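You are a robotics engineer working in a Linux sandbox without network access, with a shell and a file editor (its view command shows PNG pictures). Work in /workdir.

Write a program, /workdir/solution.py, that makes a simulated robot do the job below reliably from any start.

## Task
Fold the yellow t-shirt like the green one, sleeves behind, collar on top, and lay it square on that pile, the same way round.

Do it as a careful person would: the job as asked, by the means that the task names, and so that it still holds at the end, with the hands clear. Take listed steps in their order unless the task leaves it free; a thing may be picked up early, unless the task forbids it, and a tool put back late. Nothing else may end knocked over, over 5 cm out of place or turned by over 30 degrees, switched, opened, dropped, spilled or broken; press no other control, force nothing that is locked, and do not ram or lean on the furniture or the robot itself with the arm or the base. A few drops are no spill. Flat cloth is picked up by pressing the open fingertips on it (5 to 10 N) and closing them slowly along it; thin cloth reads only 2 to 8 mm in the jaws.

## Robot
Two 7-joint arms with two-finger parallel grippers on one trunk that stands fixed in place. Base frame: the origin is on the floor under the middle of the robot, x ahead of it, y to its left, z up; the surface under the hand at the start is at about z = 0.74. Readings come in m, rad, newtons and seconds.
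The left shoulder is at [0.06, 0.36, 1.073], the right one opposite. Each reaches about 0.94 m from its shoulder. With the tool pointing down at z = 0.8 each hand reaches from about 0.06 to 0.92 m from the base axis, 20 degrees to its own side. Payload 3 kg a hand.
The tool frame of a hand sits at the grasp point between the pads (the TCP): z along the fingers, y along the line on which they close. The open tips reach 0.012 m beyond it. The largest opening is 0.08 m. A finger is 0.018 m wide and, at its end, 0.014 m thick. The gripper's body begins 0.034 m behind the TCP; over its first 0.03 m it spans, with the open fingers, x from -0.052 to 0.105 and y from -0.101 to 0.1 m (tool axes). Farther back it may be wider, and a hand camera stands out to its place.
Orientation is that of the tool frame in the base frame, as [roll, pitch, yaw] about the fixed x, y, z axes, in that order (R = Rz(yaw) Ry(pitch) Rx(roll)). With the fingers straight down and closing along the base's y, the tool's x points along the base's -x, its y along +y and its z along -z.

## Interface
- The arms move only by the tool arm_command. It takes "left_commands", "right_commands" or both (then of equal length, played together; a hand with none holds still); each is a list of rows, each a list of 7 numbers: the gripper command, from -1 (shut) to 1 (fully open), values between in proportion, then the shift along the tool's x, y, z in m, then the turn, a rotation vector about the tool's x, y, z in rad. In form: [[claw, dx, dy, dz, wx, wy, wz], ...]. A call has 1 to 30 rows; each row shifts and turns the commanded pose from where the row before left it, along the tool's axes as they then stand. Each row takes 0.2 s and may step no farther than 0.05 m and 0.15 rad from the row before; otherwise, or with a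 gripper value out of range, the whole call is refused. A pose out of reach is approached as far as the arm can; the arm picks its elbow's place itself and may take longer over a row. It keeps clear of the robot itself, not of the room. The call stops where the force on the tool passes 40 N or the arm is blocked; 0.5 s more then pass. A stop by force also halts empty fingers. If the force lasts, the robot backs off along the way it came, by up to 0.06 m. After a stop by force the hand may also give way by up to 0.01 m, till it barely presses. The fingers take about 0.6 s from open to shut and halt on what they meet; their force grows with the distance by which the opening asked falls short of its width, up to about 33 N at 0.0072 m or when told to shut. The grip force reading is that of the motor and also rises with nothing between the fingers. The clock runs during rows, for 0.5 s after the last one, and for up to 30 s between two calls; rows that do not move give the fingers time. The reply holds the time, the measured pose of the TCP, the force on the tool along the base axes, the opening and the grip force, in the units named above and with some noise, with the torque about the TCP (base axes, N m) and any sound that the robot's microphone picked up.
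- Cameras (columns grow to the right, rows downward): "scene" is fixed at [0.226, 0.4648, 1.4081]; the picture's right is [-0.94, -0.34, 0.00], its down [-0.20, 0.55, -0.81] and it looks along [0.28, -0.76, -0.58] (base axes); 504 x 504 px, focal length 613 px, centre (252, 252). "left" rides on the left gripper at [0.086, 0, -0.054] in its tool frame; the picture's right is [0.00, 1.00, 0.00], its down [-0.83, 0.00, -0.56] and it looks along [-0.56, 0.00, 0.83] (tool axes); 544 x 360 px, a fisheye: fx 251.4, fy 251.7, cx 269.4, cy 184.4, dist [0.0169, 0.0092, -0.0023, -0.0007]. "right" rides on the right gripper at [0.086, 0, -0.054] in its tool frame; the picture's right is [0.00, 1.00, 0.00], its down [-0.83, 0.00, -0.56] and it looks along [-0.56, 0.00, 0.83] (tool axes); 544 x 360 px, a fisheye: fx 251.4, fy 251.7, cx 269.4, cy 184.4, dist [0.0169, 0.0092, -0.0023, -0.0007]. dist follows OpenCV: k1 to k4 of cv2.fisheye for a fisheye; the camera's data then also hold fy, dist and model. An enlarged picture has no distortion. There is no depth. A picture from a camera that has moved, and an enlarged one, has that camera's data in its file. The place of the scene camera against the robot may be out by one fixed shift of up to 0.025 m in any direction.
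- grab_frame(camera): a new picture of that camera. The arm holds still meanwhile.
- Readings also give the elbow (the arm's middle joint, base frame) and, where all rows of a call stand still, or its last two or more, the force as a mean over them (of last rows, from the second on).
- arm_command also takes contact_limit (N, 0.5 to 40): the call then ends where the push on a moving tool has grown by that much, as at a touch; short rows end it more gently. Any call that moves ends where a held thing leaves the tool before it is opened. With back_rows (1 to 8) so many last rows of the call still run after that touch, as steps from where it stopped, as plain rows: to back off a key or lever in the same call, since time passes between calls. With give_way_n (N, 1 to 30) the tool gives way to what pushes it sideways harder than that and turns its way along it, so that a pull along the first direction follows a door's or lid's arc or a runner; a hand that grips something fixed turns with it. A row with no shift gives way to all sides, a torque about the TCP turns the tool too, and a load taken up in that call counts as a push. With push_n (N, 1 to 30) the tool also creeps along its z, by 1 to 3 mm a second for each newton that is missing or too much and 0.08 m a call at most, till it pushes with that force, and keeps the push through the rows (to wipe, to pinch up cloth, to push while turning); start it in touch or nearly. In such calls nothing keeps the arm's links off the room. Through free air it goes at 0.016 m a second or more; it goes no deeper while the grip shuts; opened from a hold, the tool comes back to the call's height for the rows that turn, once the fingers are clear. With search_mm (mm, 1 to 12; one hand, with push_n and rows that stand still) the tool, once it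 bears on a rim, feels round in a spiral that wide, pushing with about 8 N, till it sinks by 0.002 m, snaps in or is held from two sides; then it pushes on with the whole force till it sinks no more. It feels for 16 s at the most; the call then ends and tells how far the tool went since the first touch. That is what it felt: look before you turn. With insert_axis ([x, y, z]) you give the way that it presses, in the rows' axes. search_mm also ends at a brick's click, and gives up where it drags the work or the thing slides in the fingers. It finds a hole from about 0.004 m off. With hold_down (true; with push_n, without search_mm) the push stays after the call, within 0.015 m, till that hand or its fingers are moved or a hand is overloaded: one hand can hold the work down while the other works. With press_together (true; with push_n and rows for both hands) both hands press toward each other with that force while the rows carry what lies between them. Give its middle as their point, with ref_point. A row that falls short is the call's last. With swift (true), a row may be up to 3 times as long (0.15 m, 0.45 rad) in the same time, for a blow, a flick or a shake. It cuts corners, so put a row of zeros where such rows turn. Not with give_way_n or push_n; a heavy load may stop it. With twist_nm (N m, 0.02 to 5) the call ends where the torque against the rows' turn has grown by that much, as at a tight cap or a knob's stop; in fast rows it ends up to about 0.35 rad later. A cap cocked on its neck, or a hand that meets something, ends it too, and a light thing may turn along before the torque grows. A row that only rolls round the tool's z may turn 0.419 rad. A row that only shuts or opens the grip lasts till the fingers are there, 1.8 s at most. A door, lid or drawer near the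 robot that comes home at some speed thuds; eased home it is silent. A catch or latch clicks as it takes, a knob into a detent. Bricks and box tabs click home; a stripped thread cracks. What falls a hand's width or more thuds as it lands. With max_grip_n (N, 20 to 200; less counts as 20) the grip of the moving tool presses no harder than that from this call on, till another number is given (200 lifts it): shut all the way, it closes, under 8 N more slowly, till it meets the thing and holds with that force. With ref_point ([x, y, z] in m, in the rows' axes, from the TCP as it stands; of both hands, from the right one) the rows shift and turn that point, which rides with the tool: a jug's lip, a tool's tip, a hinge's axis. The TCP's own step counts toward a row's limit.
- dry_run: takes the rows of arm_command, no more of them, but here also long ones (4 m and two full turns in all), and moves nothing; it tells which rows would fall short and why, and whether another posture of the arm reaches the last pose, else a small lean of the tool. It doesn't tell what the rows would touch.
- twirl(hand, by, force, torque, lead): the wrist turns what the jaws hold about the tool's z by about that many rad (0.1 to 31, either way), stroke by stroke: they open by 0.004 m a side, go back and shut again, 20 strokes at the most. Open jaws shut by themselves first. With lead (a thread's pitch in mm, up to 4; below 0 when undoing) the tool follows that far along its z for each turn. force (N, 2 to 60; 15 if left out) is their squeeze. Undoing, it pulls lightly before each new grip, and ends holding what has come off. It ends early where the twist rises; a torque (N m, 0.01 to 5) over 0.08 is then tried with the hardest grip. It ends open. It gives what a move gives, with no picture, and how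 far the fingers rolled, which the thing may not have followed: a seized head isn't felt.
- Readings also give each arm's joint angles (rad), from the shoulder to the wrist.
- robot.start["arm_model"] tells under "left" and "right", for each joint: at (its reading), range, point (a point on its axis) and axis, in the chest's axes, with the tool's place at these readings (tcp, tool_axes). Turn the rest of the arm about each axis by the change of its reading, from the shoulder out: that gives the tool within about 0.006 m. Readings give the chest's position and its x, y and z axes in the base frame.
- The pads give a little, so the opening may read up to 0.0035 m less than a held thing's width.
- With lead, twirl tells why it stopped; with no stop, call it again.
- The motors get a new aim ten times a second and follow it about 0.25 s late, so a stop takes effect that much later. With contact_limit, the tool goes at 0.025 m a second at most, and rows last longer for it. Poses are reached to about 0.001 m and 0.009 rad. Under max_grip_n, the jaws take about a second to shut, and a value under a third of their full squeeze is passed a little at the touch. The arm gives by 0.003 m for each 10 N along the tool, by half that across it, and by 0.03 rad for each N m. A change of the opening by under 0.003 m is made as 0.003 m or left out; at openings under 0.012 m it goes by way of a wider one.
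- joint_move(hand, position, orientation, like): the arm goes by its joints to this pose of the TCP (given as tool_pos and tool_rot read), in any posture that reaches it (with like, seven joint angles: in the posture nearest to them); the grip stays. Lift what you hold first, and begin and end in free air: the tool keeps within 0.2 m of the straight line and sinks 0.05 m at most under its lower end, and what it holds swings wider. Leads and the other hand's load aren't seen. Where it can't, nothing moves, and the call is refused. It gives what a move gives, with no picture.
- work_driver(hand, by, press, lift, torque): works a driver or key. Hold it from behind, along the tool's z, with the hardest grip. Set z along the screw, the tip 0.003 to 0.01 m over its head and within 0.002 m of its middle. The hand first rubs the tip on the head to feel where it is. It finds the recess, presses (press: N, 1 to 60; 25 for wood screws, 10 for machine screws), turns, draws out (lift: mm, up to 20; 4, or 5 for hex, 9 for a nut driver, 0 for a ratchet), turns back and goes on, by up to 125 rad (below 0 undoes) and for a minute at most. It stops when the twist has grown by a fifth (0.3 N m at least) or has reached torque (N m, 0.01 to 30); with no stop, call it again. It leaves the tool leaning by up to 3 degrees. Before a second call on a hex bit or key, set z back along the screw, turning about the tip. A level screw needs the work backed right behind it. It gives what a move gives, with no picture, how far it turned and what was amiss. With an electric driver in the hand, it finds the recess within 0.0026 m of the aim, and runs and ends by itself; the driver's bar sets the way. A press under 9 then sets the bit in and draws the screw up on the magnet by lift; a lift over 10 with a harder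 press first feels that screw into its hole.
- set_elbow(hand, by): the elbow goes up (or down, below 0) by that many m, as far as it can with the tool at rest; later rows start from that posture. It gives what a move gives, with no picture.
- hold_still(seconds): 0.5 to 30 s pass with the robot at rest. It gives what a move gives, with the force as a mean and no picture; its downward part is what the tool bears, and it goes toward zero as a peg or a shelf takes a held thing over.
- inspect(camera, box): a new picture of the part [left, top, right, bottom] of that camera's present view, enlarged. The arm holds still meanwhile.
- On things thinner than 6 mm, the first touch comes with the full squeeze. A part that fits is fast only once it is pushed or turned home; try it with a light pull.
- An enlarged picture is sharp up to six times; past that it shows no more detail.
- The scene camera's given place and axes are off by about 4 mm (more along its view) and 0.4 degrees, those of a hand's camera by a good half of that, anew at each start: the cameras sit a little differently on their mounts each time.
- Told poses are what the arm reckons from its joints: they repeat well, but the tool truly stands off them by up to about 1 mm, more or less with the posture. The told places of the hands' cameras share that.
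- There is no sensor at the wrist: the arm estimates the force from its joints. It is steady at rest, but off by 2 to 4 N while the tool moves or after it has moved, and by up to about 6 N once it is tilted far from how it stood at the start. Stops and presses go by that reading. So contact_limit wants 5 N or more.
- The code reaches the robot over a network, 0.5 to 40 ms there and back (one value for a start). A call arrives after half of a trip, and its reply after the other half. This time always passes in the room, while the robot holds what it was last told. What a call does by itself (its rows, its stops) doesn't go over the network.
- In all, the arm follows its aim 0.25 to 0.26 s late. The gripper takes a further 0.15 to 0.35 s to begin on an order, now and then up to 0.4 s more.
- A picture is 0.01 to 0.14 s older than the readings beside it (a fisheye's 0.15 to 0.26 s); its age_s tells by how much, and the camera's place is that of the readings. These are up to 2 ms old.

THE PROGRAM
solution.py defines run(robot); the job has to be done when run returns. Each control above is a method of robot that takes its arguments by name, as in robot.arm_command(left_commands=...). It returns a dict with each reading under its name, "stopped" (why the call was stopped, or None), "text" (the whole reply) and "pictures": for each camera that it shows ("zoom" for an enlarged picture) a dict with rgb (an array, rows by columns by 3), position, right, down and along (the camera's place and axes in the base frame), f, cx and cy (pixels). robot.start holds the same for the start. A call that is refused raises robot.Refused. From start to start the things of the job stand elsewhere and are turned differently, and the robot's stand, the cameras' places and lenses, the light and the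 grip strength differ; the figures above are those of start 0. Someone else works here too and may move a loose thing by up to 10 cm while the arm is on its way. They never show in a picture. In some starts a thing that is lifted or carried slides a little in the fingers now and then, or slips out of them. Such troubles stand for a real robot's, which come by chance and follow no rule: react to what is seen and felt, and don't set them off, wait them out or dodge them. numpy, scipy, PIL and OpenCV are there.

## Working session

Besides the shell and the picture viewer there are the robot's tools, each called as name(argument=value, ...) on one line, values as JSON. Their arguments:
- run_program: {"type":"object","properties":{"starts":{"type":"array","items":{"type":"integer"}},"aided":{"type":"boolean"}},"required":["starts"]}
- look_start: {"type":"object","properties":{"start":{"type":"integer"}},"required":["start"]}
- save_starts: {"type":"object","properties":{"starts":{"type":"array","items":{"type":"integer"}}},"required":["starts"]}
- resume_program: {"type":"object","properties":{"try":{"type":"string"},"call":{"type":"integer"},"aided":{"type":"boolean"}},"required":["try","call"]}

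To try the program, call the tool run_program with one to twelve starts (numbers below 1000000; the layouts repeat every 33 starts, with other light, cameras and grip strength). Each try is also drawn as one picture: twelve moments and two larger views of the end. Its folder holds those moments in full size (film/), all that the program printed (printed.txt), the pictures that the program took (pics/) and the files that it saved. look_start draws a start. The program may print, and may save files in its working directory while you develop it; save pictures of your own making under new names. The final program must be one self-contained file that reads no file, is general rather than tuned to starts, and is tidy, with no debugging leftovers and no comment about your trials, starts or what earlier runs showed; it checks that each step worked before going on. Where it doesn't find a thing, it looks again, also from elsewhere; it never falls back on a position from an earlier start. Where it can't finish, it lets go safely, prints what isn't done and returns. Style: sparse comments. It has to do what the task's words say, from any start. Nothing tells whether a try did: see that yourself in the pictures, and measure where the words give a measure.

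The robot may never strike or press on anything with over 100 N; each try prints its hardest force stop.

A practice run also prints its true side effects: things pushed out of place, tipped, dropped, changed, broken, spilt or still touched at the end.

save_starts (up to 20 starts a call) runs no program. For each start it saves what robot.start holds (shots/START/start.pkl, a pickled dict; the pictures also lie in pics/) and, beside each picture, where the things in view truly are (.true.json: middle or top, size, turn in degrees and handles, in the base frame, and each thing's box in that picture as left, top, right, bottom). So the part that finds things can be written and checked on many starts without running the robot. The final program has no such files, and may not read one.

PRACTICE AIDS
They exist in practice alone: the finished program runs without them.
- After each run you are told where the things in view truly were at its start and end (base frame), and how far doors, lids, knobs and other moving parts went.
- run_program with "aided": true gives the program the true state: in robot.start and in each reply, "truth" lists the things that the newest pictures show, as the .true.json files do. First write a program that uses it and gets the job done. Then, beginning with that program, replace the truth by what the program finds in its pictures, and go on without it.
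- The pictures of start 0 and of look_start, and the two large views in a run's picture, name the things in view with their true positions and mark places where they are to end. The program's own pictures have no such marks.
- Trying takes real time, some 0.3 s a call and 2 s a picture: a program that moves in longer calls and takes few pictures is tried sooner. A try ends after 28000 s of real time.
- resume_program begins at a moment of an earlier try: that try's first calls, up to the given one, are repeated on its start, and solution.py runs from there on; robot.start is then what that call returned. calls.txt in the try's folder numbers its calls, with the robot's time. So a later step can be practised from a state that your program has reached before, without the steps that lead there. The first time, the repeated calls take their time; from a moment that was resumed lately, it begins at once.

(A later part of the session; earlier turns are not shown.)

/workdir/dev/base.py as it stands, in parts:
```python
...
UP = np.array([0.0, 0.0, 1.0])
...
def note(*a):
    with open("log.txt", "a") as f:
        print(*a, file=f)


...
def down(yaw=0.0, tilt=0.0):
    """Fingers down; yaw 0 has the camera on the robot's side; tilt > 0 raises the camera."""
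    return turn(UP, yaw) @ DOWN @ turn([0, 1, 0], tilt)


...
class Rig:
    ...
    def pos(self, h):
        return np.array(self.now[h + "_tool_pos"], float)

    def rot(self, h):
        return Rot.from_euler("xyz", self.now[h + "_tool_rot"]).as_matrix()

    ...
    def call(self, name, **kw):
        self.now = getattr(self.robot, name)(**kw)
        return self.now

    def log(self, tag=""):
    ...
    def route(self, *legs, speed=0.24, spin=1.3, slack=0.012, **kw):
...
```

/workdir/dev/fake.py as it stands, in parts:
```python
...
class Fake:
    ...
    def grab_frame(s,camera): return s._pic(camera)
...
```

View /workdir/dev/m1.png

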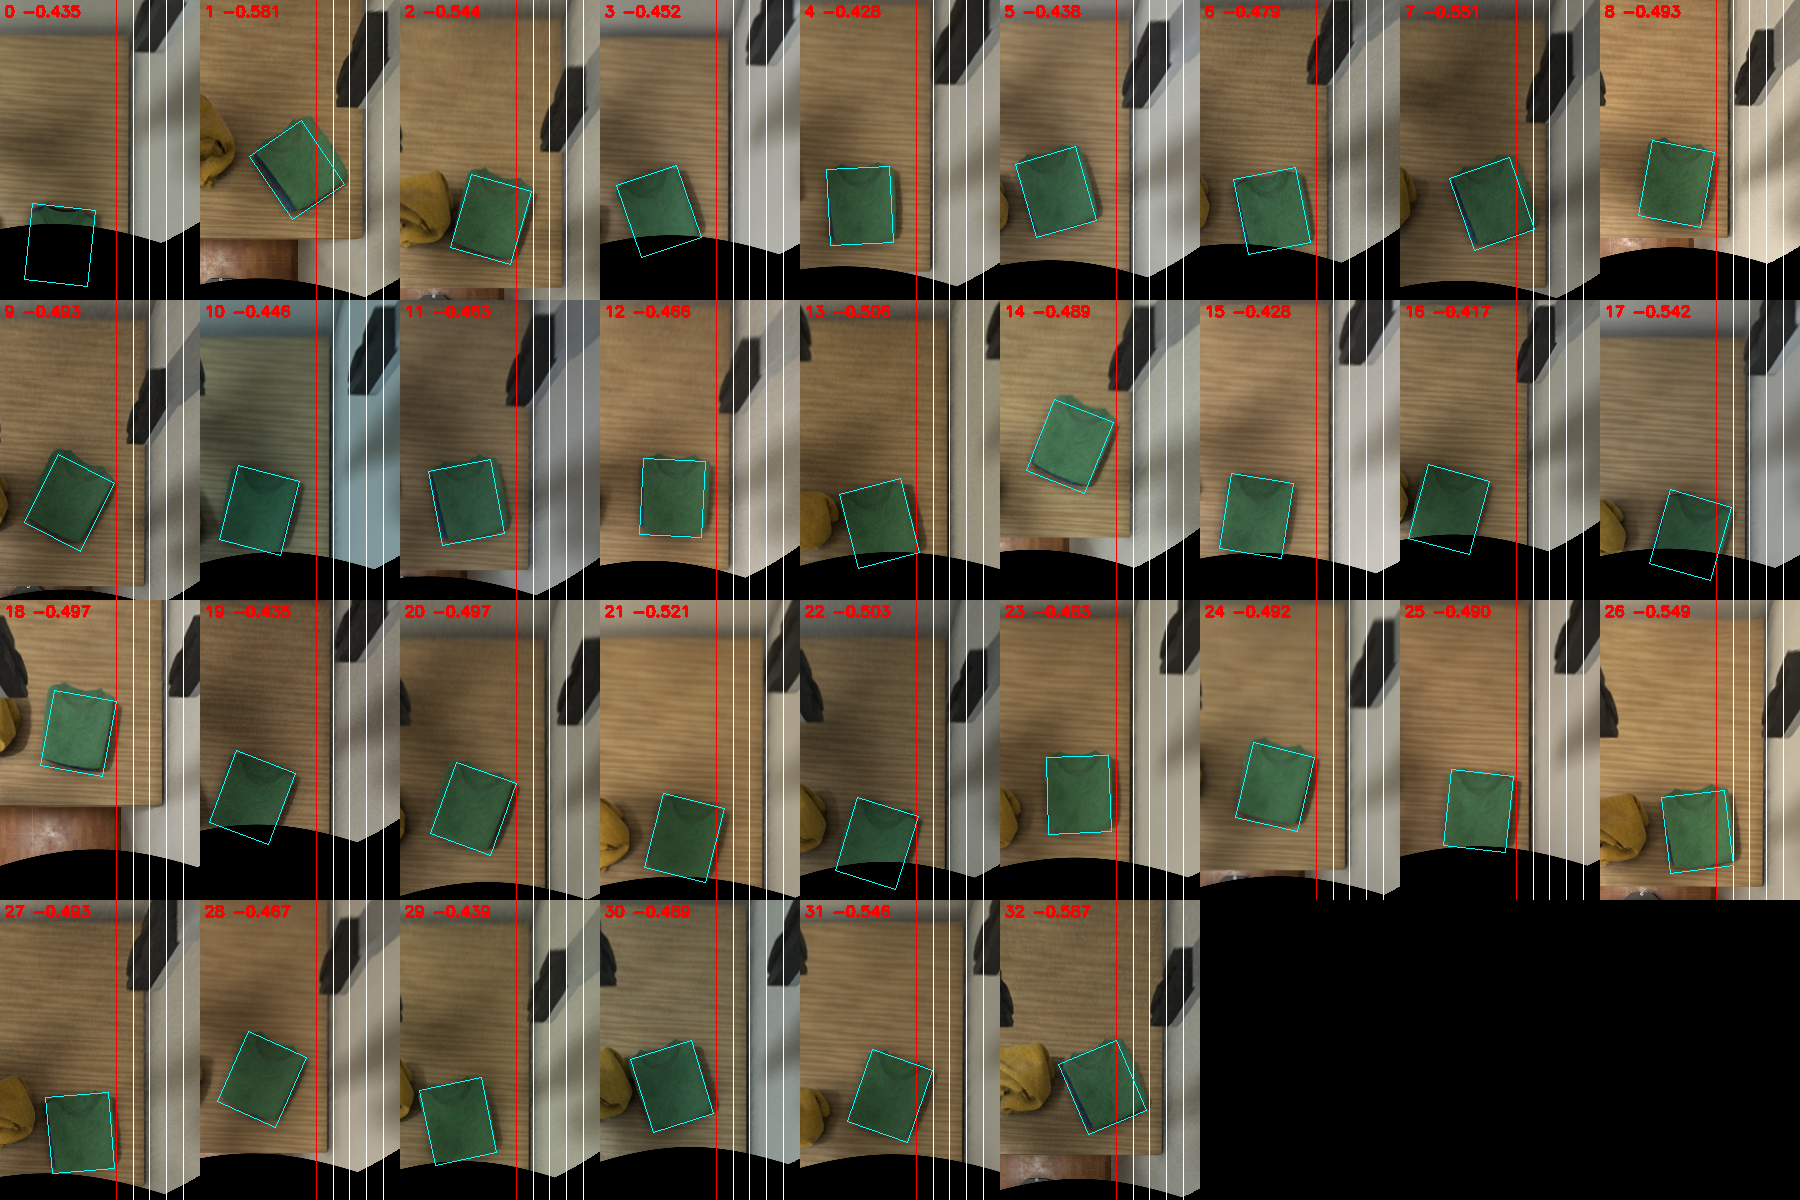

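View /workdir/runs/015_start8/film.png

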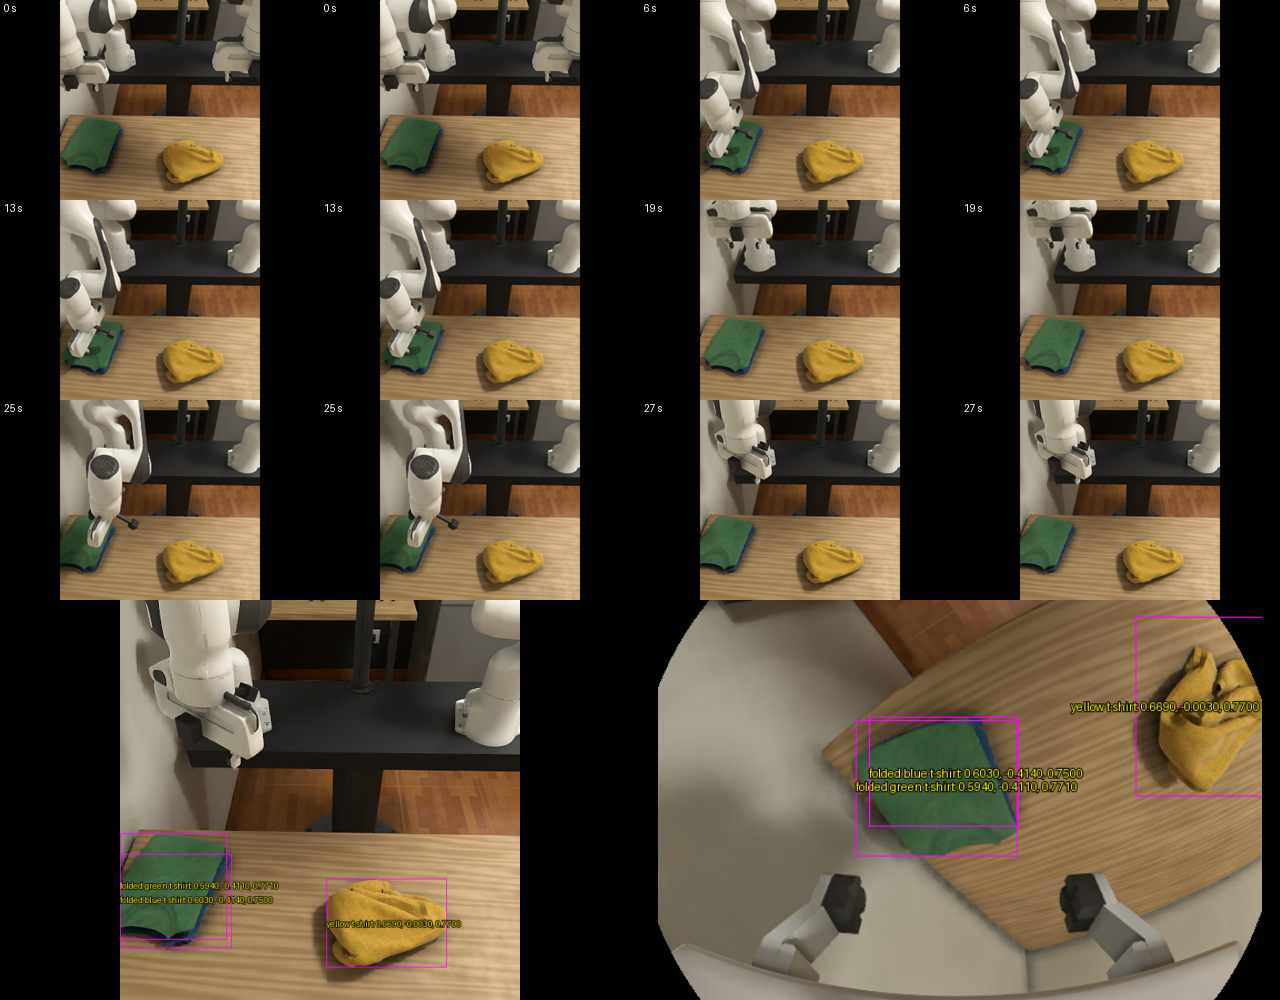

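```bash
cd /workdir; cat > dev/e9.py <<'E'


def piles(g, tag):
    g.route({"right": ([0.42, -0.3, 1.1], down(-1.0))}, speed=0.45, spin=2)
    r = g.robot.grab_frame(camera="right")
    T = {t["name"].split()[1]: (t["centre"], t["yaw"], t["tilt"]) for t in r["truth"] if "folded" in t["name"]}
    note("   ", tag, T)
    return T


def said(r):
    return [l for l in r["text"].split("\n") if not l.startswith(("left_", "right_", "chest", "clock")) and "joints allow" not in l]


def body(g):
    g.route({"left": ([0.38, 0.3, 1.25], down()), "right": ([0.38, -0.28, 1.2], down())}, speed=0.45, spin=2)
    c = np.array([t for t in g.robot.start["truth"] if "green" in t["name"]][0]["centre"])
    R = down(np.radians([t for t in g.robot.start["truth"] if "green" in t["name"]][0]["yaw"]))
    for force, way, mode in ((4, 1, 0), (10, -1, 0), (6, 1, 1), (6, -1, 2)):
        g.route({"right": ([*c[:2], 0.9], R, 1.0)}, {"right": ([*c[:2], 0.795],), "rows": 3}, spin=2)
        r = g.call("arm_command", right_commands=[[1, 0, 0, 0, 0, 0, 0]] * 10, push_n=force)
        g.log("pressed")
        for k in range(3):
            d = g.rot("right").T @ ([0, 0.005 * way, 0] if mode < 2 else [0.005, 0, 0])
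            r = g.call("arm_command", right_commands=[[1, *map(float, d), 0, 0, 0]] * 3, **({"push_n": force} if mode == 1 else {}))
            g.log("step")
            note(said(r), r["right_joint angles"])
        g.route({"right": (g.pos("right") + 0.1 * UP,)})
        r = g.robot.grab_frame(camera="right")
        T = {t["name"].split()[1]: (t["centre"], t["yaw"], t["tilt"]) for t in r["truth"] if "folded" in t["name"]}
        note("   ", force, mode, T)
        c = np.array(T["green"][0])


def run(robot):
    g = Rig(robot)
    try:
        body(g)
        print("done")
    except Trouble as e:
        print("trouble", e)
E
cat dev/base.py dev/vis.py dev/e9.py > solution.py
```

```text
(no output)
```

run_program(starts=[12,21], aided=true)

```text
start 12: the program ran to its end; ended at 40 s after 38 calls; force stops 1, the hardest at 40 N; side effects: none; picture: runs/016_start12/film.png
truly, at the start (base frame, m): yellow t-shirt middle [0.532, -0.053, 0.77], its own corners (two of the hem, then the upper outer ends) [[0.504, -0.029, 0.741], [0.534, 0.021, 0.742], [0.503, -0.006, 0.763], [0.564, -0.065, 0.741]], the middle of its top edge [0.587, -0.006, 0.743], 21% lying open; folded green t-shirt middle [0.557, -0.366, 0.771], turned -93.0 degrees; folded blue t-shirt middle [0.567, -0.366, 0.75], turned -95.0 degrees
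truly, at the end (base frame, m): yellow t-shirt middle [0.532, -0.053, 0.77], its own corners (two of the hem, then the upper outer ends) [[0.504, -0.029, 0.741], [0.534, 0.021, 0.742], [0.503, -0.006, 0.763], [0.564, -0.065, 0.741]], the middle of its top edge [0.587, -0.006, 0.743], 21% lying open; folded green t-shirt middle [0.57, -0.364, 0.771], turned -92.0 degrees; folded blue t-shirt middle [0.579, -0.364, 0.75], turned -95.0 degrees
done

start 21: the program ran to its end; ended at 40 s after 38 calls; force stops 7, the hardest at 40 N; side effects: none; picture: runs/016_start21/film.png
truly, at the start (base frame, m): yellow t-shirt middle [0.439, -0.151, 0.77], its own corners (two of the hem, then the upper outer ends) [[0.403, -0.153, 0.741], [0.39, -0.095, 0.742], [0.386, -0.137, 0.763], [0.471, -0.138, 0.741]], the middle of its top edge [0.447, -0.079, 0.743], 21% lying open; folded green t-shirt middle [0.438, -0.402, 0.771], turned -104.0 degrees; folded blue t-shirt middle [0.448, -0.403, 0.75], turned -106.0 degrees
truly, at the end (base frame, m): yellow t-shirt middle [0.439, -0.151, 0.77], its own corners (two of the hem, then the upper outer ends) [[0.403, -0.153, 0.741], [0.39, -0.095, 0.742], [0.386, -0.137, 0.763], [0.471, -0.138, 0.741]], the middle of its top edge [0.447, -0.079, 0.743], 21% lying open; folded green t-shirt middle [0.446, -0.4, 0.771], turned -104.0 degrees; folded blue t-shirt middle [0.455, -0.401, 0.75], turned -107.0 degrees
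done
```

```bash
cd /workdir; for r in 016_start12 016_start21; do grep -v truth runs/$r/log.txt | sed 's/| l [^|]*|//' | cut -c1-300; done
```

```text
   dry {'stopped': None, 'text': 'every row is in reach', 'every row is in reach': ''}
pressed t=8.2/13  r [ 0.557 -0.366  0.792] F[-0.4, 1.1, 2.2] w0.0801 el -0.39
step t=9.3/16  r [ 0.557 -0.352  0.793] F[1.5, -1.0, 2.9] w0.0801 el -0.38
[] [-0.175, 0.408, 0.164, 2.386, -0.183, 0.36, 1.768]
step t=10.5/19  r [ 0.557 -0.336  0.792] F[-1.4, -0.4, 7.5] w0.0801 el -0.38
[] [-0.141, 0.41, 0.164, 2.384, -0.185, 0.36, 1.801]
step t=11.8/22  r [ 0.557 -0.321  0.792] F[0.5, 0.8, 3.7] w0.0801 el -0.37
[] [-0.112, 0.412, 0.164, 2.379, -0.185, 0.363, 1.831]
    4 0 {'green': ([0.558, -0.361, 0.771], -93.0, 0), 'blue': ([0.568, -0.361, 0.75], -96.0, 0)}
pressed t=16.9/33  r [ 0.559 -0.362  0.788] F[-0.8, 0.4, 9.7] w0.0797 el -0.38
step t=18.2/38  r [ 0.56  -0.374  0.789] F[1.4, 0.9, 3.2] w0.0801 el -0.39
['stops so far: 1, the hardest at 40 N', 'stopped in row 3 (right hand): the force on the tool passed its limit at 40 N (the readings are from after the stop); the commanded pose is now the measured one'] [-0.192, 0.421, 0.141, 2.375, -0.166, 0.356, 1.716]
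step t=19.4/42  r [ 0.56  -0.388  0.791] F[-0.2, 6.3, 7.7] w0.0797 el -0.39
['stops so far: 1, the hardest at 40 N'] [-0.216, 0.421, 0.14, 2.37, -0.161, 0.363, 1.681]
step t=20.5/45  r [ 0.56  -0.402  0.79 ] F[0.0, 2.9, 3.5] w0.0801 el -0.4
['stops so far: 1, the hardest at 40 N'] [-0.243, 0.421, 0.134, 2.368, -0.155, 0.361, 1.648]
    10 0 {'green': ([0.56, -0.375, 0.771], -93.0, 0), 'blue': ([0.57, -0.374, 0.75], -95.0, 0)}
pressed t=25.7/57  r [ 0.56  -0.375  0.79 ] F[2.9, 3.2, -0.3] w0.0801 el -0.39
step t=26.8/61  r [ 0.56  -0.361  0.791] F[1.5, -1.5, 3.7] w0.0801 el -0.38
['stops so far: 1, the hardest at 40 N'] [-0.152, 0.415, 0.129, 2.374, -0.152, 0.36, 1.731]
step t=27.9/64  r [ 0.56  -0.345  0.79 ] F[-4.2, -3.8, 13.5] w0.0801 el -0.37
['stops so far: 1, the hardest at 40 N'] [-0.12, 0.417, 0.129, 2.374, -0.152, 0.358, 1.763]
step t=29.1/67  r [ 0.559 -0.33   0.791] F[-2.8, -2.8, 15.7] w0.0801 el -0.37
['stops so far: 1, the hardest at 40 N'] [-0.091, 0.417, 0.131, 2.374, -0.152, 0.36, 1.794]
    6 1 {'green': ([0.563, -0.364, 0.771], -93.0, 0), 'blue': ([0.572, -0.364, 0.75], -95.0, 0)}
pressed t=35.0/81  r [ 0.563 -0.363  0.789] F[-1.5, 2.0, 5.2] w0.0799 el -0.38
step t=36.2/85  r [ 0.577 -0.363  0.789] F[-1.5, 0.4, 5.3] w0.0797 el -0.38
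['stops so far: 1, the hardest at 40 N'] [-0.113, 0.449, 0.093, 2.314, -0.108, 0.382, 1.693]
step t=37.5/90  r [ 0.592 -0.363  0.789] F[-1.7, 0.2, 8.4] w0.0801 el -0.38
['stops so far: 1, the hardest at 40 N'] [-0.11, 0.476, 0.091, 2.262, -0.105, 0.408, 1.691]
step t=38.7/93  r [ 0.607 -0.363  0.79 ] F[-3.1, 0.8, 13.2] w0.0801 el -0.38
['stops so far: 1, the hardest at 40 N'] [-0.105, 0.503, 0.089, 2.208, -0.101, 0.435, 1.689]
    6 2 {'green': ([0.57, -0.364, 0.771], -92.0, 0), 'blue': ([0.579, -0.364, 0.75], -95.0, 0)}
   dry {'stopped': None, 'text': 'every row is in reach', 'every row is in reach': ''}
pressed t=6.4/12  r [ 0.436 -0.402  0.791] F[-0.8, -1.1, 2.5] w0.0798 el -0.41
step t=7.7/15  r [ 0.437 -0.391  0.792] F[-0.5, -0.9, -0.8] w0.0801 el -0.4
['stops so far: 1, the hardest at 40 N', 'stopped in row 3 (right hand): the force on the tool passed its limit at 40 N (the readings are from after the stop); the commanded pose is now the measured one'] [-0.396, 0.223, 0.239, 2.759, -0.311, 0.175, 1.96]
step t=8.9/18  r [ 0.438 -0.377  0.792] F[-0.7, -1.9, 0.2] w0.0801 el -0.39
['stops so far: 1, the hardest at 40 N'] [-0.271, 0.216, 0.173, 2.763, -0.223, 0.169, 1.936]
step t=10.1/21  r [ 0.437 -0.363  0.792] F[-2.5, -1.5, 5.5] w0.0801 el -0.37
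['stops so far: 1, the hardest at 40 N'] [-0.152, 0.211, 0.11, 2.768, -0.147, 0.166, 1.918]
    4 0 {'green': ([0.44, -0.396, 0.771], -104.0, 0), 'blue': ([0.45, -0.397, 0.75], -107.0, 0)}
pressed t=15.2/33  r [ 0.439 -0.396  0.789] F[-3.0, -1.6, 12.2] w0.0801 el -0.38
step t=16.2/35  r [ 0.44  -0.399  0.789] F[-2.2, -0.3, 5.1] w0.0798 el -0.39
['stops so far: 2, the hardest at 40 N', 'stopped in row 3 (right hand): the force on the tool passed its limit at 40 N (the readings are from after the stop); the commanded pose is now the measured one'] [-0.211, 0.23, 0.08, 2.752, -0.119, 0.162, 1.801]
step t=17.4/38  r [ 0.439 -0.409  0.79 ] F[-0.2, -1.3, 2.5] w0.0801 el -0.39
['stops so far: 3, the hardest at 40 N', 'stopped in row 3 (right hand): the force on the tool passed its limit at 40 N (the readings are from after the stop); the commanded pose is now the measured one'] [-0.236, 0.225, 0.08, 2.752, -0.113, 0.166, 1.77]
step t=19.3/42  r [ 0.44  -0.424  0.79 ] F[-2.7, 0.1, 9.8] w0.0798 el -0.39
['stops so far: 3, the hardest at 40 N'] [-0.269, 0.23, 0.077, 2.744, -0.106, 0.169, 1.728]
    10 0 {'green': ([0.441, -0.405, 0.771], -104.0, 0), 'blue': ([0.451, -0.405, 0.75], -107.0, 0)}
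pressed t=25.1/55  r [ 0.44  -0.405  0.79 ] F[-1.0, -0.9, 3.4] w0.0801 el -0.39
step t=26.2/59  r [ 0.44  -0.397  0.791] F[-1.9, -0.1, 0.9] w0.0798 el -0.39
['stops so far: 4, the hardest at 40 N', 'stopped in row 3 (right hand): the force on the tool passed its limit at 40 N (the readings are from after the stop); the commanded pose is now the measured one'] [-0.225, 0.222, 0.096, 2.754, -0.131, 0.168, 1.813]
step t=27.3/62  r [ 0.441 -0.389  0.791] F[-2.8, -0.9, 1.0] w0.0798 el -0.38
['stops so far: 5, the hardest at 40 N', 'stopped in row 3 (right hand): the force on the tool passed its limit at 40 N (the readings are from after the stop); the commanded pose is now the measured one'] [-0.204, 0.222, 0.096, 2.754, -0.131, 0.169, 1.834]
step t=28.5/65  r [ 0.442 -0.38   0.792] F[-0.3, -0.4, -0.6] w0.0798 el -0.38
['stops so far: 6, the hardest at 40 N', 'stopped in row 3 (right hand): the force on the tool passed its limit at 40 N (the readings are from after the stop); the commanded pose is now the measured one'] [-0.182, 0.22, 0.098, 2.754, -0.131, 0.171, 1.855]
    6 1 {'green': ([0.443, -0.4, 0.771], -104.0, 0), 'blue': ([0.452, -0.401, 0.75], -107.0, 0)}
pressed t=33.7/77  r [ 0.442 -0.399  0.789] F[-2.4, -0.7, 4.0] w0.0798 el -0.39
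step t=34.8/80  r [ 0.452 -0.399  0.79 ] F[-1.4, 0.0, 2.1] w0.0798 el -0.39
['stops so far: 7, the hardest at 40 N', 'stopped in row 3 (right hand): the force on the tool passed its limit at 40 N (the readings are from after the stop); the commanded pose is now the measured one'] [-0.209, 0.243, 0.084, 2.717, -0.113, 0.183, 1.798]
step t=36.7/85  r [ 0.467 -0.4    0.791] F[-1.1, -1.3, 4.1] w0.0801 el -0.39
['stops so far: 7, the hardest at 40 N'] [-0.204, 0.264, 0.082, 2.672, -0.108, 0.208, 1.798]
step t=37.8/88  r [ 0.481 -0.4    0.791] F[-0.2, -1.5, 0.8] w0.0801 el -0.39
['stops so far: 7, the hardest at 40 N'] [-0.197, 0.286, 0.082, 2.628, -0.105, 0.23, 1.801]
    6 2 {'green': ([0.446, -0.4, 0.771], -104.0, 0), 'blue': ([0.455, -0.401, 0.75], -107.0, 0)}
```

```bash
cd /workdir; ls; ls dev; wc -l dev/*.py; cat dev/base.py
```

```text
dev
pics
runs
shots
solution.py
start0
base.py
e1.py
e2.py
e3.py
e4.py
e5.py
e6.py
e7.py
e8.py
e9.py
fake.py
m1.png
m2.png
mont.py
pv.py
t1.py
tools.py
vis.py
zv.py
  346 dev/base.py
   26 dev/e1.py
   59 dev/e2.py
  100 dev/e3.py
  120 dev/e4.py
  157 dev/e5.py
  235 dev/e6.py
  173 dev/e7.py
  254 dev/e8.py
   41 dev/e9.py
   35 dev/fake.py
   15 dev/mont.py
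   10 dev/pv.py
   15 dev/t1.py
   17 dev/tools.py
  103 dev/vis.py
   12 dev/zv.py
 1718 total
import time, pickle, os
import cv2
import numpy as np
from scipy import ndimage
from scipy.optimize import minimize
from scipy.spatial.transform import Rotation as Rot

HANDS = ("left", "right")
SIDE = {"left": 1, "right": -1}
TABLE = 0.74
TIP = 0.012
DOWN = np.diag([-1.0, 1.0, -1.0])
UP = np.array([0.0, 0.0, 1.0])
STRETCH = 0.70
LOG = []


def note(*a):
    with open("log.txt", "a") as f:
        print(*a, file=f)


class Trouble(Exception):
    pass


def unit(v):
    v = np.asarray(v, float)
    return v / (np.linalg.norm(v) + 1e-12)


def norm(v):
    return np.linalg.norm(v, axis=-1)


def perp(v):
    return np.array([-v[1], v[0]])


def heading(v):
    return np.arctan2(v[1], v[0])


def turn(axis, angle):
    return Rot.from_rotvec(unit(axis) * angle).as_matrix()


def down(yaw=0.0, tilt=0.0):
    """Fingers down; yaw 0 has the camera on the robot's side; tilt > 0 raises the camera."""
    return turn(UP, yaw) @ DOWN @ turn([0, 1, 0], tilt)


def shoulder(h):
    return np.array([0.06, 0.36 * SIDE[h], 1.073])


def wrist(h, p, R):
    z = R[:, 2]
    flange = np.asarray(p) - 0.207 * z
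    fore = unit(flange - shoulder(h)) - 0.35 * UP
    return flange - 0.088 * unit(fore - z * (fore @ z))


def span(h, p, R):
    return norm(wrist(h, p, R) - shoulder(h))


def lean(h, p, R):
    """R, with the fingers leant away from the shoulder as far as the reach requires."""
    axis = np.cross(p - shoulder(h), UP)
    lo, hi = 0.0, 0.9 + np.clip(1.3 * (p[2] - 0.85), 0, 0.6)
    if span(h, p, R) < STRETCH:
        return R
    for _ in range(8):
        mid = (lo + hi) / 2
        lo, hi = (lo, mid) if span(h, p, turn(axis, mid) @ R) < STRETCH else (mid, hi)
    return turn(axis, hi) @ R


def project(pic, pts):
    d = np.asarray(pts, float) - pic["position"]
    x, y, z = d @ pic["right"], d @ pic["down"], d @ pic["along"]
    if pic.get("model") == "fisheye":
        r = np.hypot(x, y) + 1e-12
        t = np.arctan2(r, z)
        k, q = pic["dist"], t * t
        s = t * (1 + q * (k[0] + q * (k[1] + q * (k[2] + q * k[3])))) / r
        s = np.where(t < 1.05, s, 1e6)
    else:
        s = np.where(z > 1e-3, 1 / np.maximum(z, 1e-3), 1e6)
    return np.stack([pic["cx"] + pic["f"] * x * s, pic["cy"] + pic.get("fy", pic["f"]) * y * s], -1)


def rays(pic, uv):
    uv = np.asarray(uv, float)
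    x = (uv[..., 0] - pic["cx"]) / pic["f"]
    y = (uv[..., 1] - pic["cy"]) / pic.get("fy", pic["f"])
    z = np.ones_like(x)
    if pic.get("model") == "fisheye":
        r = np.hypot(x, y) + 1e-12
        t, k = r.copy(), pic["dist"]
        for _ in range(6):
            t = r / (1 + k[0] * t**2 + k[1] * t**4 + k[2] * t**6 + k[3] * t**8)
        x, y, z = x / r * np.sin(t), y / r * np.sin(t), np.cos(t)
    d = x[..., None] * pic["right"] + y[..., None] * pic["down"] + z[..., None] * pic["along"]
    return d / np.linalg.norm(d, axis=-1, keepdims=True)


def claw_of(width):
    return width / 0.04 - 1


class Rig:
    def __init__(self, robot):
        self.robot = robot
        self.now = robot.start
        self.claw = {h: (claw_of(self.width(h)) if self.width(h) > 0.02 else -1.0) for h in HANDS}
        self.claw = {h: min(c, 1.0) for h, c in self.claw.items()}
        self.aim = {h: self.rot(h) for h in HANDS}
        self.n = 0
        self.t0 = time.time()

    def pos(self, h):
        return np.array(self.now[h + "_tool_pos"], float)

    def rot(self, h):
        return Rot.from_euler("xyz", self.now[h + "_tool_rot"]).as_matrix()

    def width(self, h):
        return self.now[h + "_width"]

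    def call(self, name, **kw):
        self.now = getattr(self.robot, name)(**kw)
        return self.now

    def log(self, tag=""):
        r = self.now
        s = f"{tag} t={r['clock']:.1f}/{time.time()-self.t0:.0f}"
        for h in HANDS:
            s += f" | {h[0]} {np.round(self.pos(h),3)} F{r[h+'_force']} w{r[h+'_width']}"
        note(s, "el", np.round(r["right_elbow"][1], 2))
        for t in r.get("truth", []) or []:
            if "yellow" in t["name"]:
                note("    truth", t.get("own_corners"), "neck", t.get("neck"), "open", t.get("lies_open"))

    def plan(self, legs, speed, spin):
        """legs: list of {hand: (position, rotation, claw)}; None keeps a value."""
        hands = [h for h in HANDS if any(h in leg for leg in legs)]
        at = {h: (self.pos(h), self.aim[h], self.claw[h]) for h in hands}
        path = [{h: (self.pos(h), self.rot(h), self.claw[h]) for h in hands}]
        for leg in legs:
            goal, n = {}, leg.get("rows", 1)
            for h in hands:
                g = tuple(leg.get(h, ())) + (None,) * 3
                goal[h] = tuple(a if b is None else (np.asarray(b, float) if i < 2 else b) for i, (a, b) in enumerate(zip(at[h], g)))
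                n = max(n, norm(goal[h][0] - at[h][0]) / (0.2 * leg.get("speed", speed)), Rot.from_matrix(at[h][1].T @ goal[h][1]).magnitude() / (0.2 * spin))
            n = int(np.ceil(n))
            for s in np.arange(1, n + 1) / n:
                row = {}
                for h in hands:
                    (p, R, _), (q, S, c) = at[h], goal[h]
                    p = p + s * (q - p)
                    row[h] = p, lean(h, p, R @ Rot.from_rotvec(s * Rot.from_matrix(R.T @ S).as_rotvec()).as_matrix()), c
                last = path[-1]
                w = {h: Rot.from_matrix(last[h][1].T @ row[h][1]).as_rotvec() for h in hands}
                m = int(max(norm(v) for v in w.values()) / (0.22 * spin)) + 1
                for k in np.arange(1, m + 1) / m:
                    path.append({h: (last[h][0] + k * (row[h][0] - last[h][0]), last[h][1] @ Rot.from_rotvec(k * w[h]).as_matrix(), row[h][2]) for h in hands})
            at = goal
        return path, at

    @staticmethod
    def rows(path):
        return {h + "_commands": [[float(b[h][2]), *map(float, a[h][1].T @ (b[h][0] - a[h][0])), *map(float, Rot.from_matrix(a[h][1].T @ b[h][1]).as_rotvec())]
                                  for a, b in zip(path, path[1:])] for h in path[0]}

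    def route(self, *legs, speed=0.24, spin=1.3, slack=0.012, **kw):
        path, end = self.plan(legs, speed, spin)
        for i in range(0, len(path) - 1, 30):
            part = [{h: (self.pos(h), self.rot(h), None) for h in end}] + path[i + 1:i + 31]
            rows = self.rows(part)
            d = self.robot.dry_run(**rows)
            if "short" in d["text"] or not LOG:
                LOG.append(1)
                note("   dry", {k: v for k, v in d.items() if not k.startswith(("left_", "right_", "chest", "truth", "pictures"))})
            if "other arm" in d["text"]:
                raise Trouble("the arms would meet")
            swift = any(norm(r[1:4]) > 0.0495 or norm(r[4:]) > 0.149 for v in rows.values() for r in v)
            r = self.call("arm_command", **rows, swift=bool(swift), **kw)
            miss = max(norm(self.pos(h) - part[-1][h][0]) for h in end)
            for h in end:
                self.claw[h] = part[-1][h][2]
            if r["stopped"] or miss > slack:
                note("   !! miss", round(miss, 3), [l for l in r["text"].split("\n") if not l.startswith(("left_", "right_", "chest", "clock")) and "joints allow" not in l])
                for h in end:
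                    self.aim[h] = self.rot(h)
                self.log("trouble")
                raise Trouble(r["stopped"] or "out of reach")
        for h in end:
            self.aim[h] = end[h][1]

    def keep(self, pic, tag, r):
        self.n += 1
        d = dict(pic)
        d["truth"] = r.get("truth")
        d["state"] = {k: v for k, v in self.now.items() if k not in ("pictures", "text", "truth", "arm_model", "scene", "left", "right")}
        pickle.dump(d, open(f"v{self.n:03d}_{tag}.pkl", "wb"))
        return pic

    def shot(self, cam, tag=""):
        r = self.robot.grab_frame(camera=cam)
        return self.keep(r["pictures"][cam], tag + "_" + cam[0], r)

    def zoom(self, cam, box, tag=""):
        r = self.robot.inspect(camera=cam, box=[int(b) for b in box])
        return self.keep(r["pictures"]["zoom"], tag + "_" + cam[0] + "z", r)


RES = 0.002
X0, X1, Y0, Y1 = 0.1, 1.2, -0.7, 0.8
GRID = np.stack(np.meshgrid(np.arange(X1, X0, -RES), np.arange(Y1, Y0, -RES), indexing="ij"), -1)


def to_px(p):
    p = np.asarray(p, float)
    return np.stack([(Y1 - p[..., 1]) / RES, (X1 - p[..., 0]) / RES], -1)


def to_xy(uv):
    uv = np.asarray(uv, float)
    return np.stack([X1 - uv[..., 1] * RES, Y1 - uv[..., 0] * RES], -1)


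def top_view(pic, z=TABLE):
    coarse = GRID[::5, ::5]
    uv = project(pic, np.dstack([GRID, np.full(GRID.shape[:2], z)])).clip(-9, 9999).astype(np.float32)
    return cv2.remap(pic["rgb"], uv[..., 0], uv[..., 1], cv2.INTER_LINEAR)


def chroma(rgb):
    f = np.log(cv2.GaussianBlur(rgb.astype(np.float32), (0, 0), 0.8) + 2)
    return f[..., 1] - f[..., 0], f[..., 2] - (f[..., 0] + f[..., 1]) / 2, f[..., 1]


def biggest(m):
    n, lab, st, _ = cv2.connectedComponentsWithStats(m.astype(np.uint8))
    return lab == 1 + np.argmax(st[1:, 4]) if n > 1 else lab > 0


def opened(m, k):
    return cv2.morphologyEx(m.astype(np.uint8), cv2.MORPH_OPEN, np.ones((k, k), np.uint8)) > 0


def wood_colour(gr, bl, lum):
    like = (gr > -0.4) & (gr < 0) & (bl > -0.62) & (bl < -0.15) & (lum > 3.5)
    return np.median(gr[like]), np.median(bl[like])


def yellow_mask(rgb):
    gr, bl, lum = chroma(rgb)
    g0, b0 = wood_colour(gr, bl, lum)
    m = (bl < b0 - 0.36) & (gr > g0 - 0.27) & (gr < g0 + 0.1)
    return biggest(opened(m, 3))


def outline(m):
    c = max(cv2.findContours(m.astype(np.uint8), cv2.RETR_EXTERNAL, cv2.CHAIN_APPROX_NONE)[0], key=len)
    return to_xy(c[:, 0])


def pinch_pose(h, p, across, prefer=None):
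    """Tool rotation that closes along `across` at p, tilted about that line if the reach requires."""
    azimuth = heading(p[:2] - shoulder(h)[:2])
    prefer = -SIDE[h] * np.pi / 2 if prefer is None else prefer
    best = None
    for k in range(-3, 3):
        yaw = heading(across) + np.pi / 2 + k * np.pi
        if not -3.7 < SIDE[h] * (yaw - azimuth) < 1.7:
            continue
        for tilt in (0, 0.12, -0.12, 0.24, -0.24, 0.36, 0.48, 0.6):
            R = down(yaw, tilt)
            cost = abs(yaw - prefer) + 2 * abs(tilt)
            if span(h, p, R) < STRETCH - 0.003 and (best is None or cost < best[0]):
                best = cost, R, yaw, tilt


def pinch(g, spots, opening=0.05, force=6.0, tag="pinch", top=TABLE + 0.008):
    """spots: {hand: (xy, rotation)}"""
    c = claw_of(opening)
    g.route({h: ([*p, top + 0.07], R, c) for h, (p, R) in spots.items()}, {h: ([*p, top + TIP],) for h, (p, R) in spots.items()} | {"rows": 3}, slack=0.03)
    g.log(tag + " near")
    rows = [[c, 0, 0, 0, 0, 0, 0]] * 2 + [[float(k), 0, 0, 0, 0, 0, 0] for k in np.linspace(c, -1, 4)[1:]]
    r = g.call("arm_command", **{h + "_commands": rows for h in spots}, push_n=force)
    for h in spots:
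        g.claw[h] = -1.0
    g.log(tag + " shut")
    note("    ", [l for l in r["text"].split("\n") if not l.startswith(("left_", "right_", "chest", "clock")) and "joints allow" not in l])


def classes(rgb):
    gr, bl, lum = chroma(rgb)
    g0, b0 = wood_colour(gr, bl, lum)
    yellow = (bl < b0 - 0.36) & (gr > g0 - 0.27) & (gr < g0 + 0.1)
    wood = (np.abs(bl - b0) < 0.25) & (np.abs(gr - g0) < 0.12) & (lum > 2.5)
    green = (gr > g0 + 0.4) & (bl < 0.25)
    return yellow, wood, green


def cloth_mask(pics, z=TABLE + 0.006):
    seen = [classes(top_view(p, z)) for p in pics]
    m = np.any([s[0] for s in seen], 0) & ~np.any([opened(s[1], 2) for s in seen], 0)
    return ndimage.binary_fill_holes(biggest(opened(m, 3)))


def look(g, hands, tag, fine=True):
    pics = [g.shot(h, tag) for h in hands]
    m = cloth_mask(pics)
    if fine:
        P = outline(m)
        near = []
        for h, pic in zip(hands, pics):
            uv = project(pic, np.c_[P, np.full(len(P), TABLE)]).clip(0, [544, 360])
            near.append(g.zoom(h, np.clip([*(uv.min(0) - 14), *(uv.max(0) + 14)], 0, [544, 360, 544, 360]), tag))
        m = cloth_mask(near)
    return m


def survey_site(pics):
    """Near edge of the table, wall, and the free span in y between pile and other things."""
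    seen = [classes(top_view(p)) for p in pics]
    yellow, wood, green = (np.any([s[i] for s in seen], 0) for i in range(3))
    shirt = biggest(opened(yellow, 3))
    pile = biggest(opened(green, 5))
    x, y = GRID[:, 0, 0], GRID[0, :, 1]
    bare = opened(seen[0][1] | shirt, 3)
    share = bare[:, (y > -0.15) & (y < 0.35)].mean(1)
    edge = x[biggest((share > 0.6)[:, None])[:, 0]].min()
    bl = chroma(top_view(pics[0]))[1]
    wood &= np.abs(bl - np.median(bl[seen[0][1]])) < 0.15
    share = (wood | pile)[(x > edge + 0.02) & (x < edge + 0.5)].mean(0)
    wall = y[biggest(((share > 0.4) | (y > GRID[pile][:, 1].mean()))[:, None])[:, 0]].min()
    other = opened(~seen[0][1] & ~ndimage.binary_dilation(shirt, iterations=12), 4)
    other &= (GRID[..., 0] > edge + 0.03) & (GRID[..., 0] < min(edge + 0.55, 0.9)) & (GRID[..., 1] > 0.15)
    things = GRID[other]
    return {k: round(float(v), 3) for k, v in dict(edge=edge, wall=wall, low=GRID[pile][:, 1].max() + 0.015, high=things[:, 1].min(), clear=things[things[:, 1] < 0.65][:, 0].min()).items()}
```

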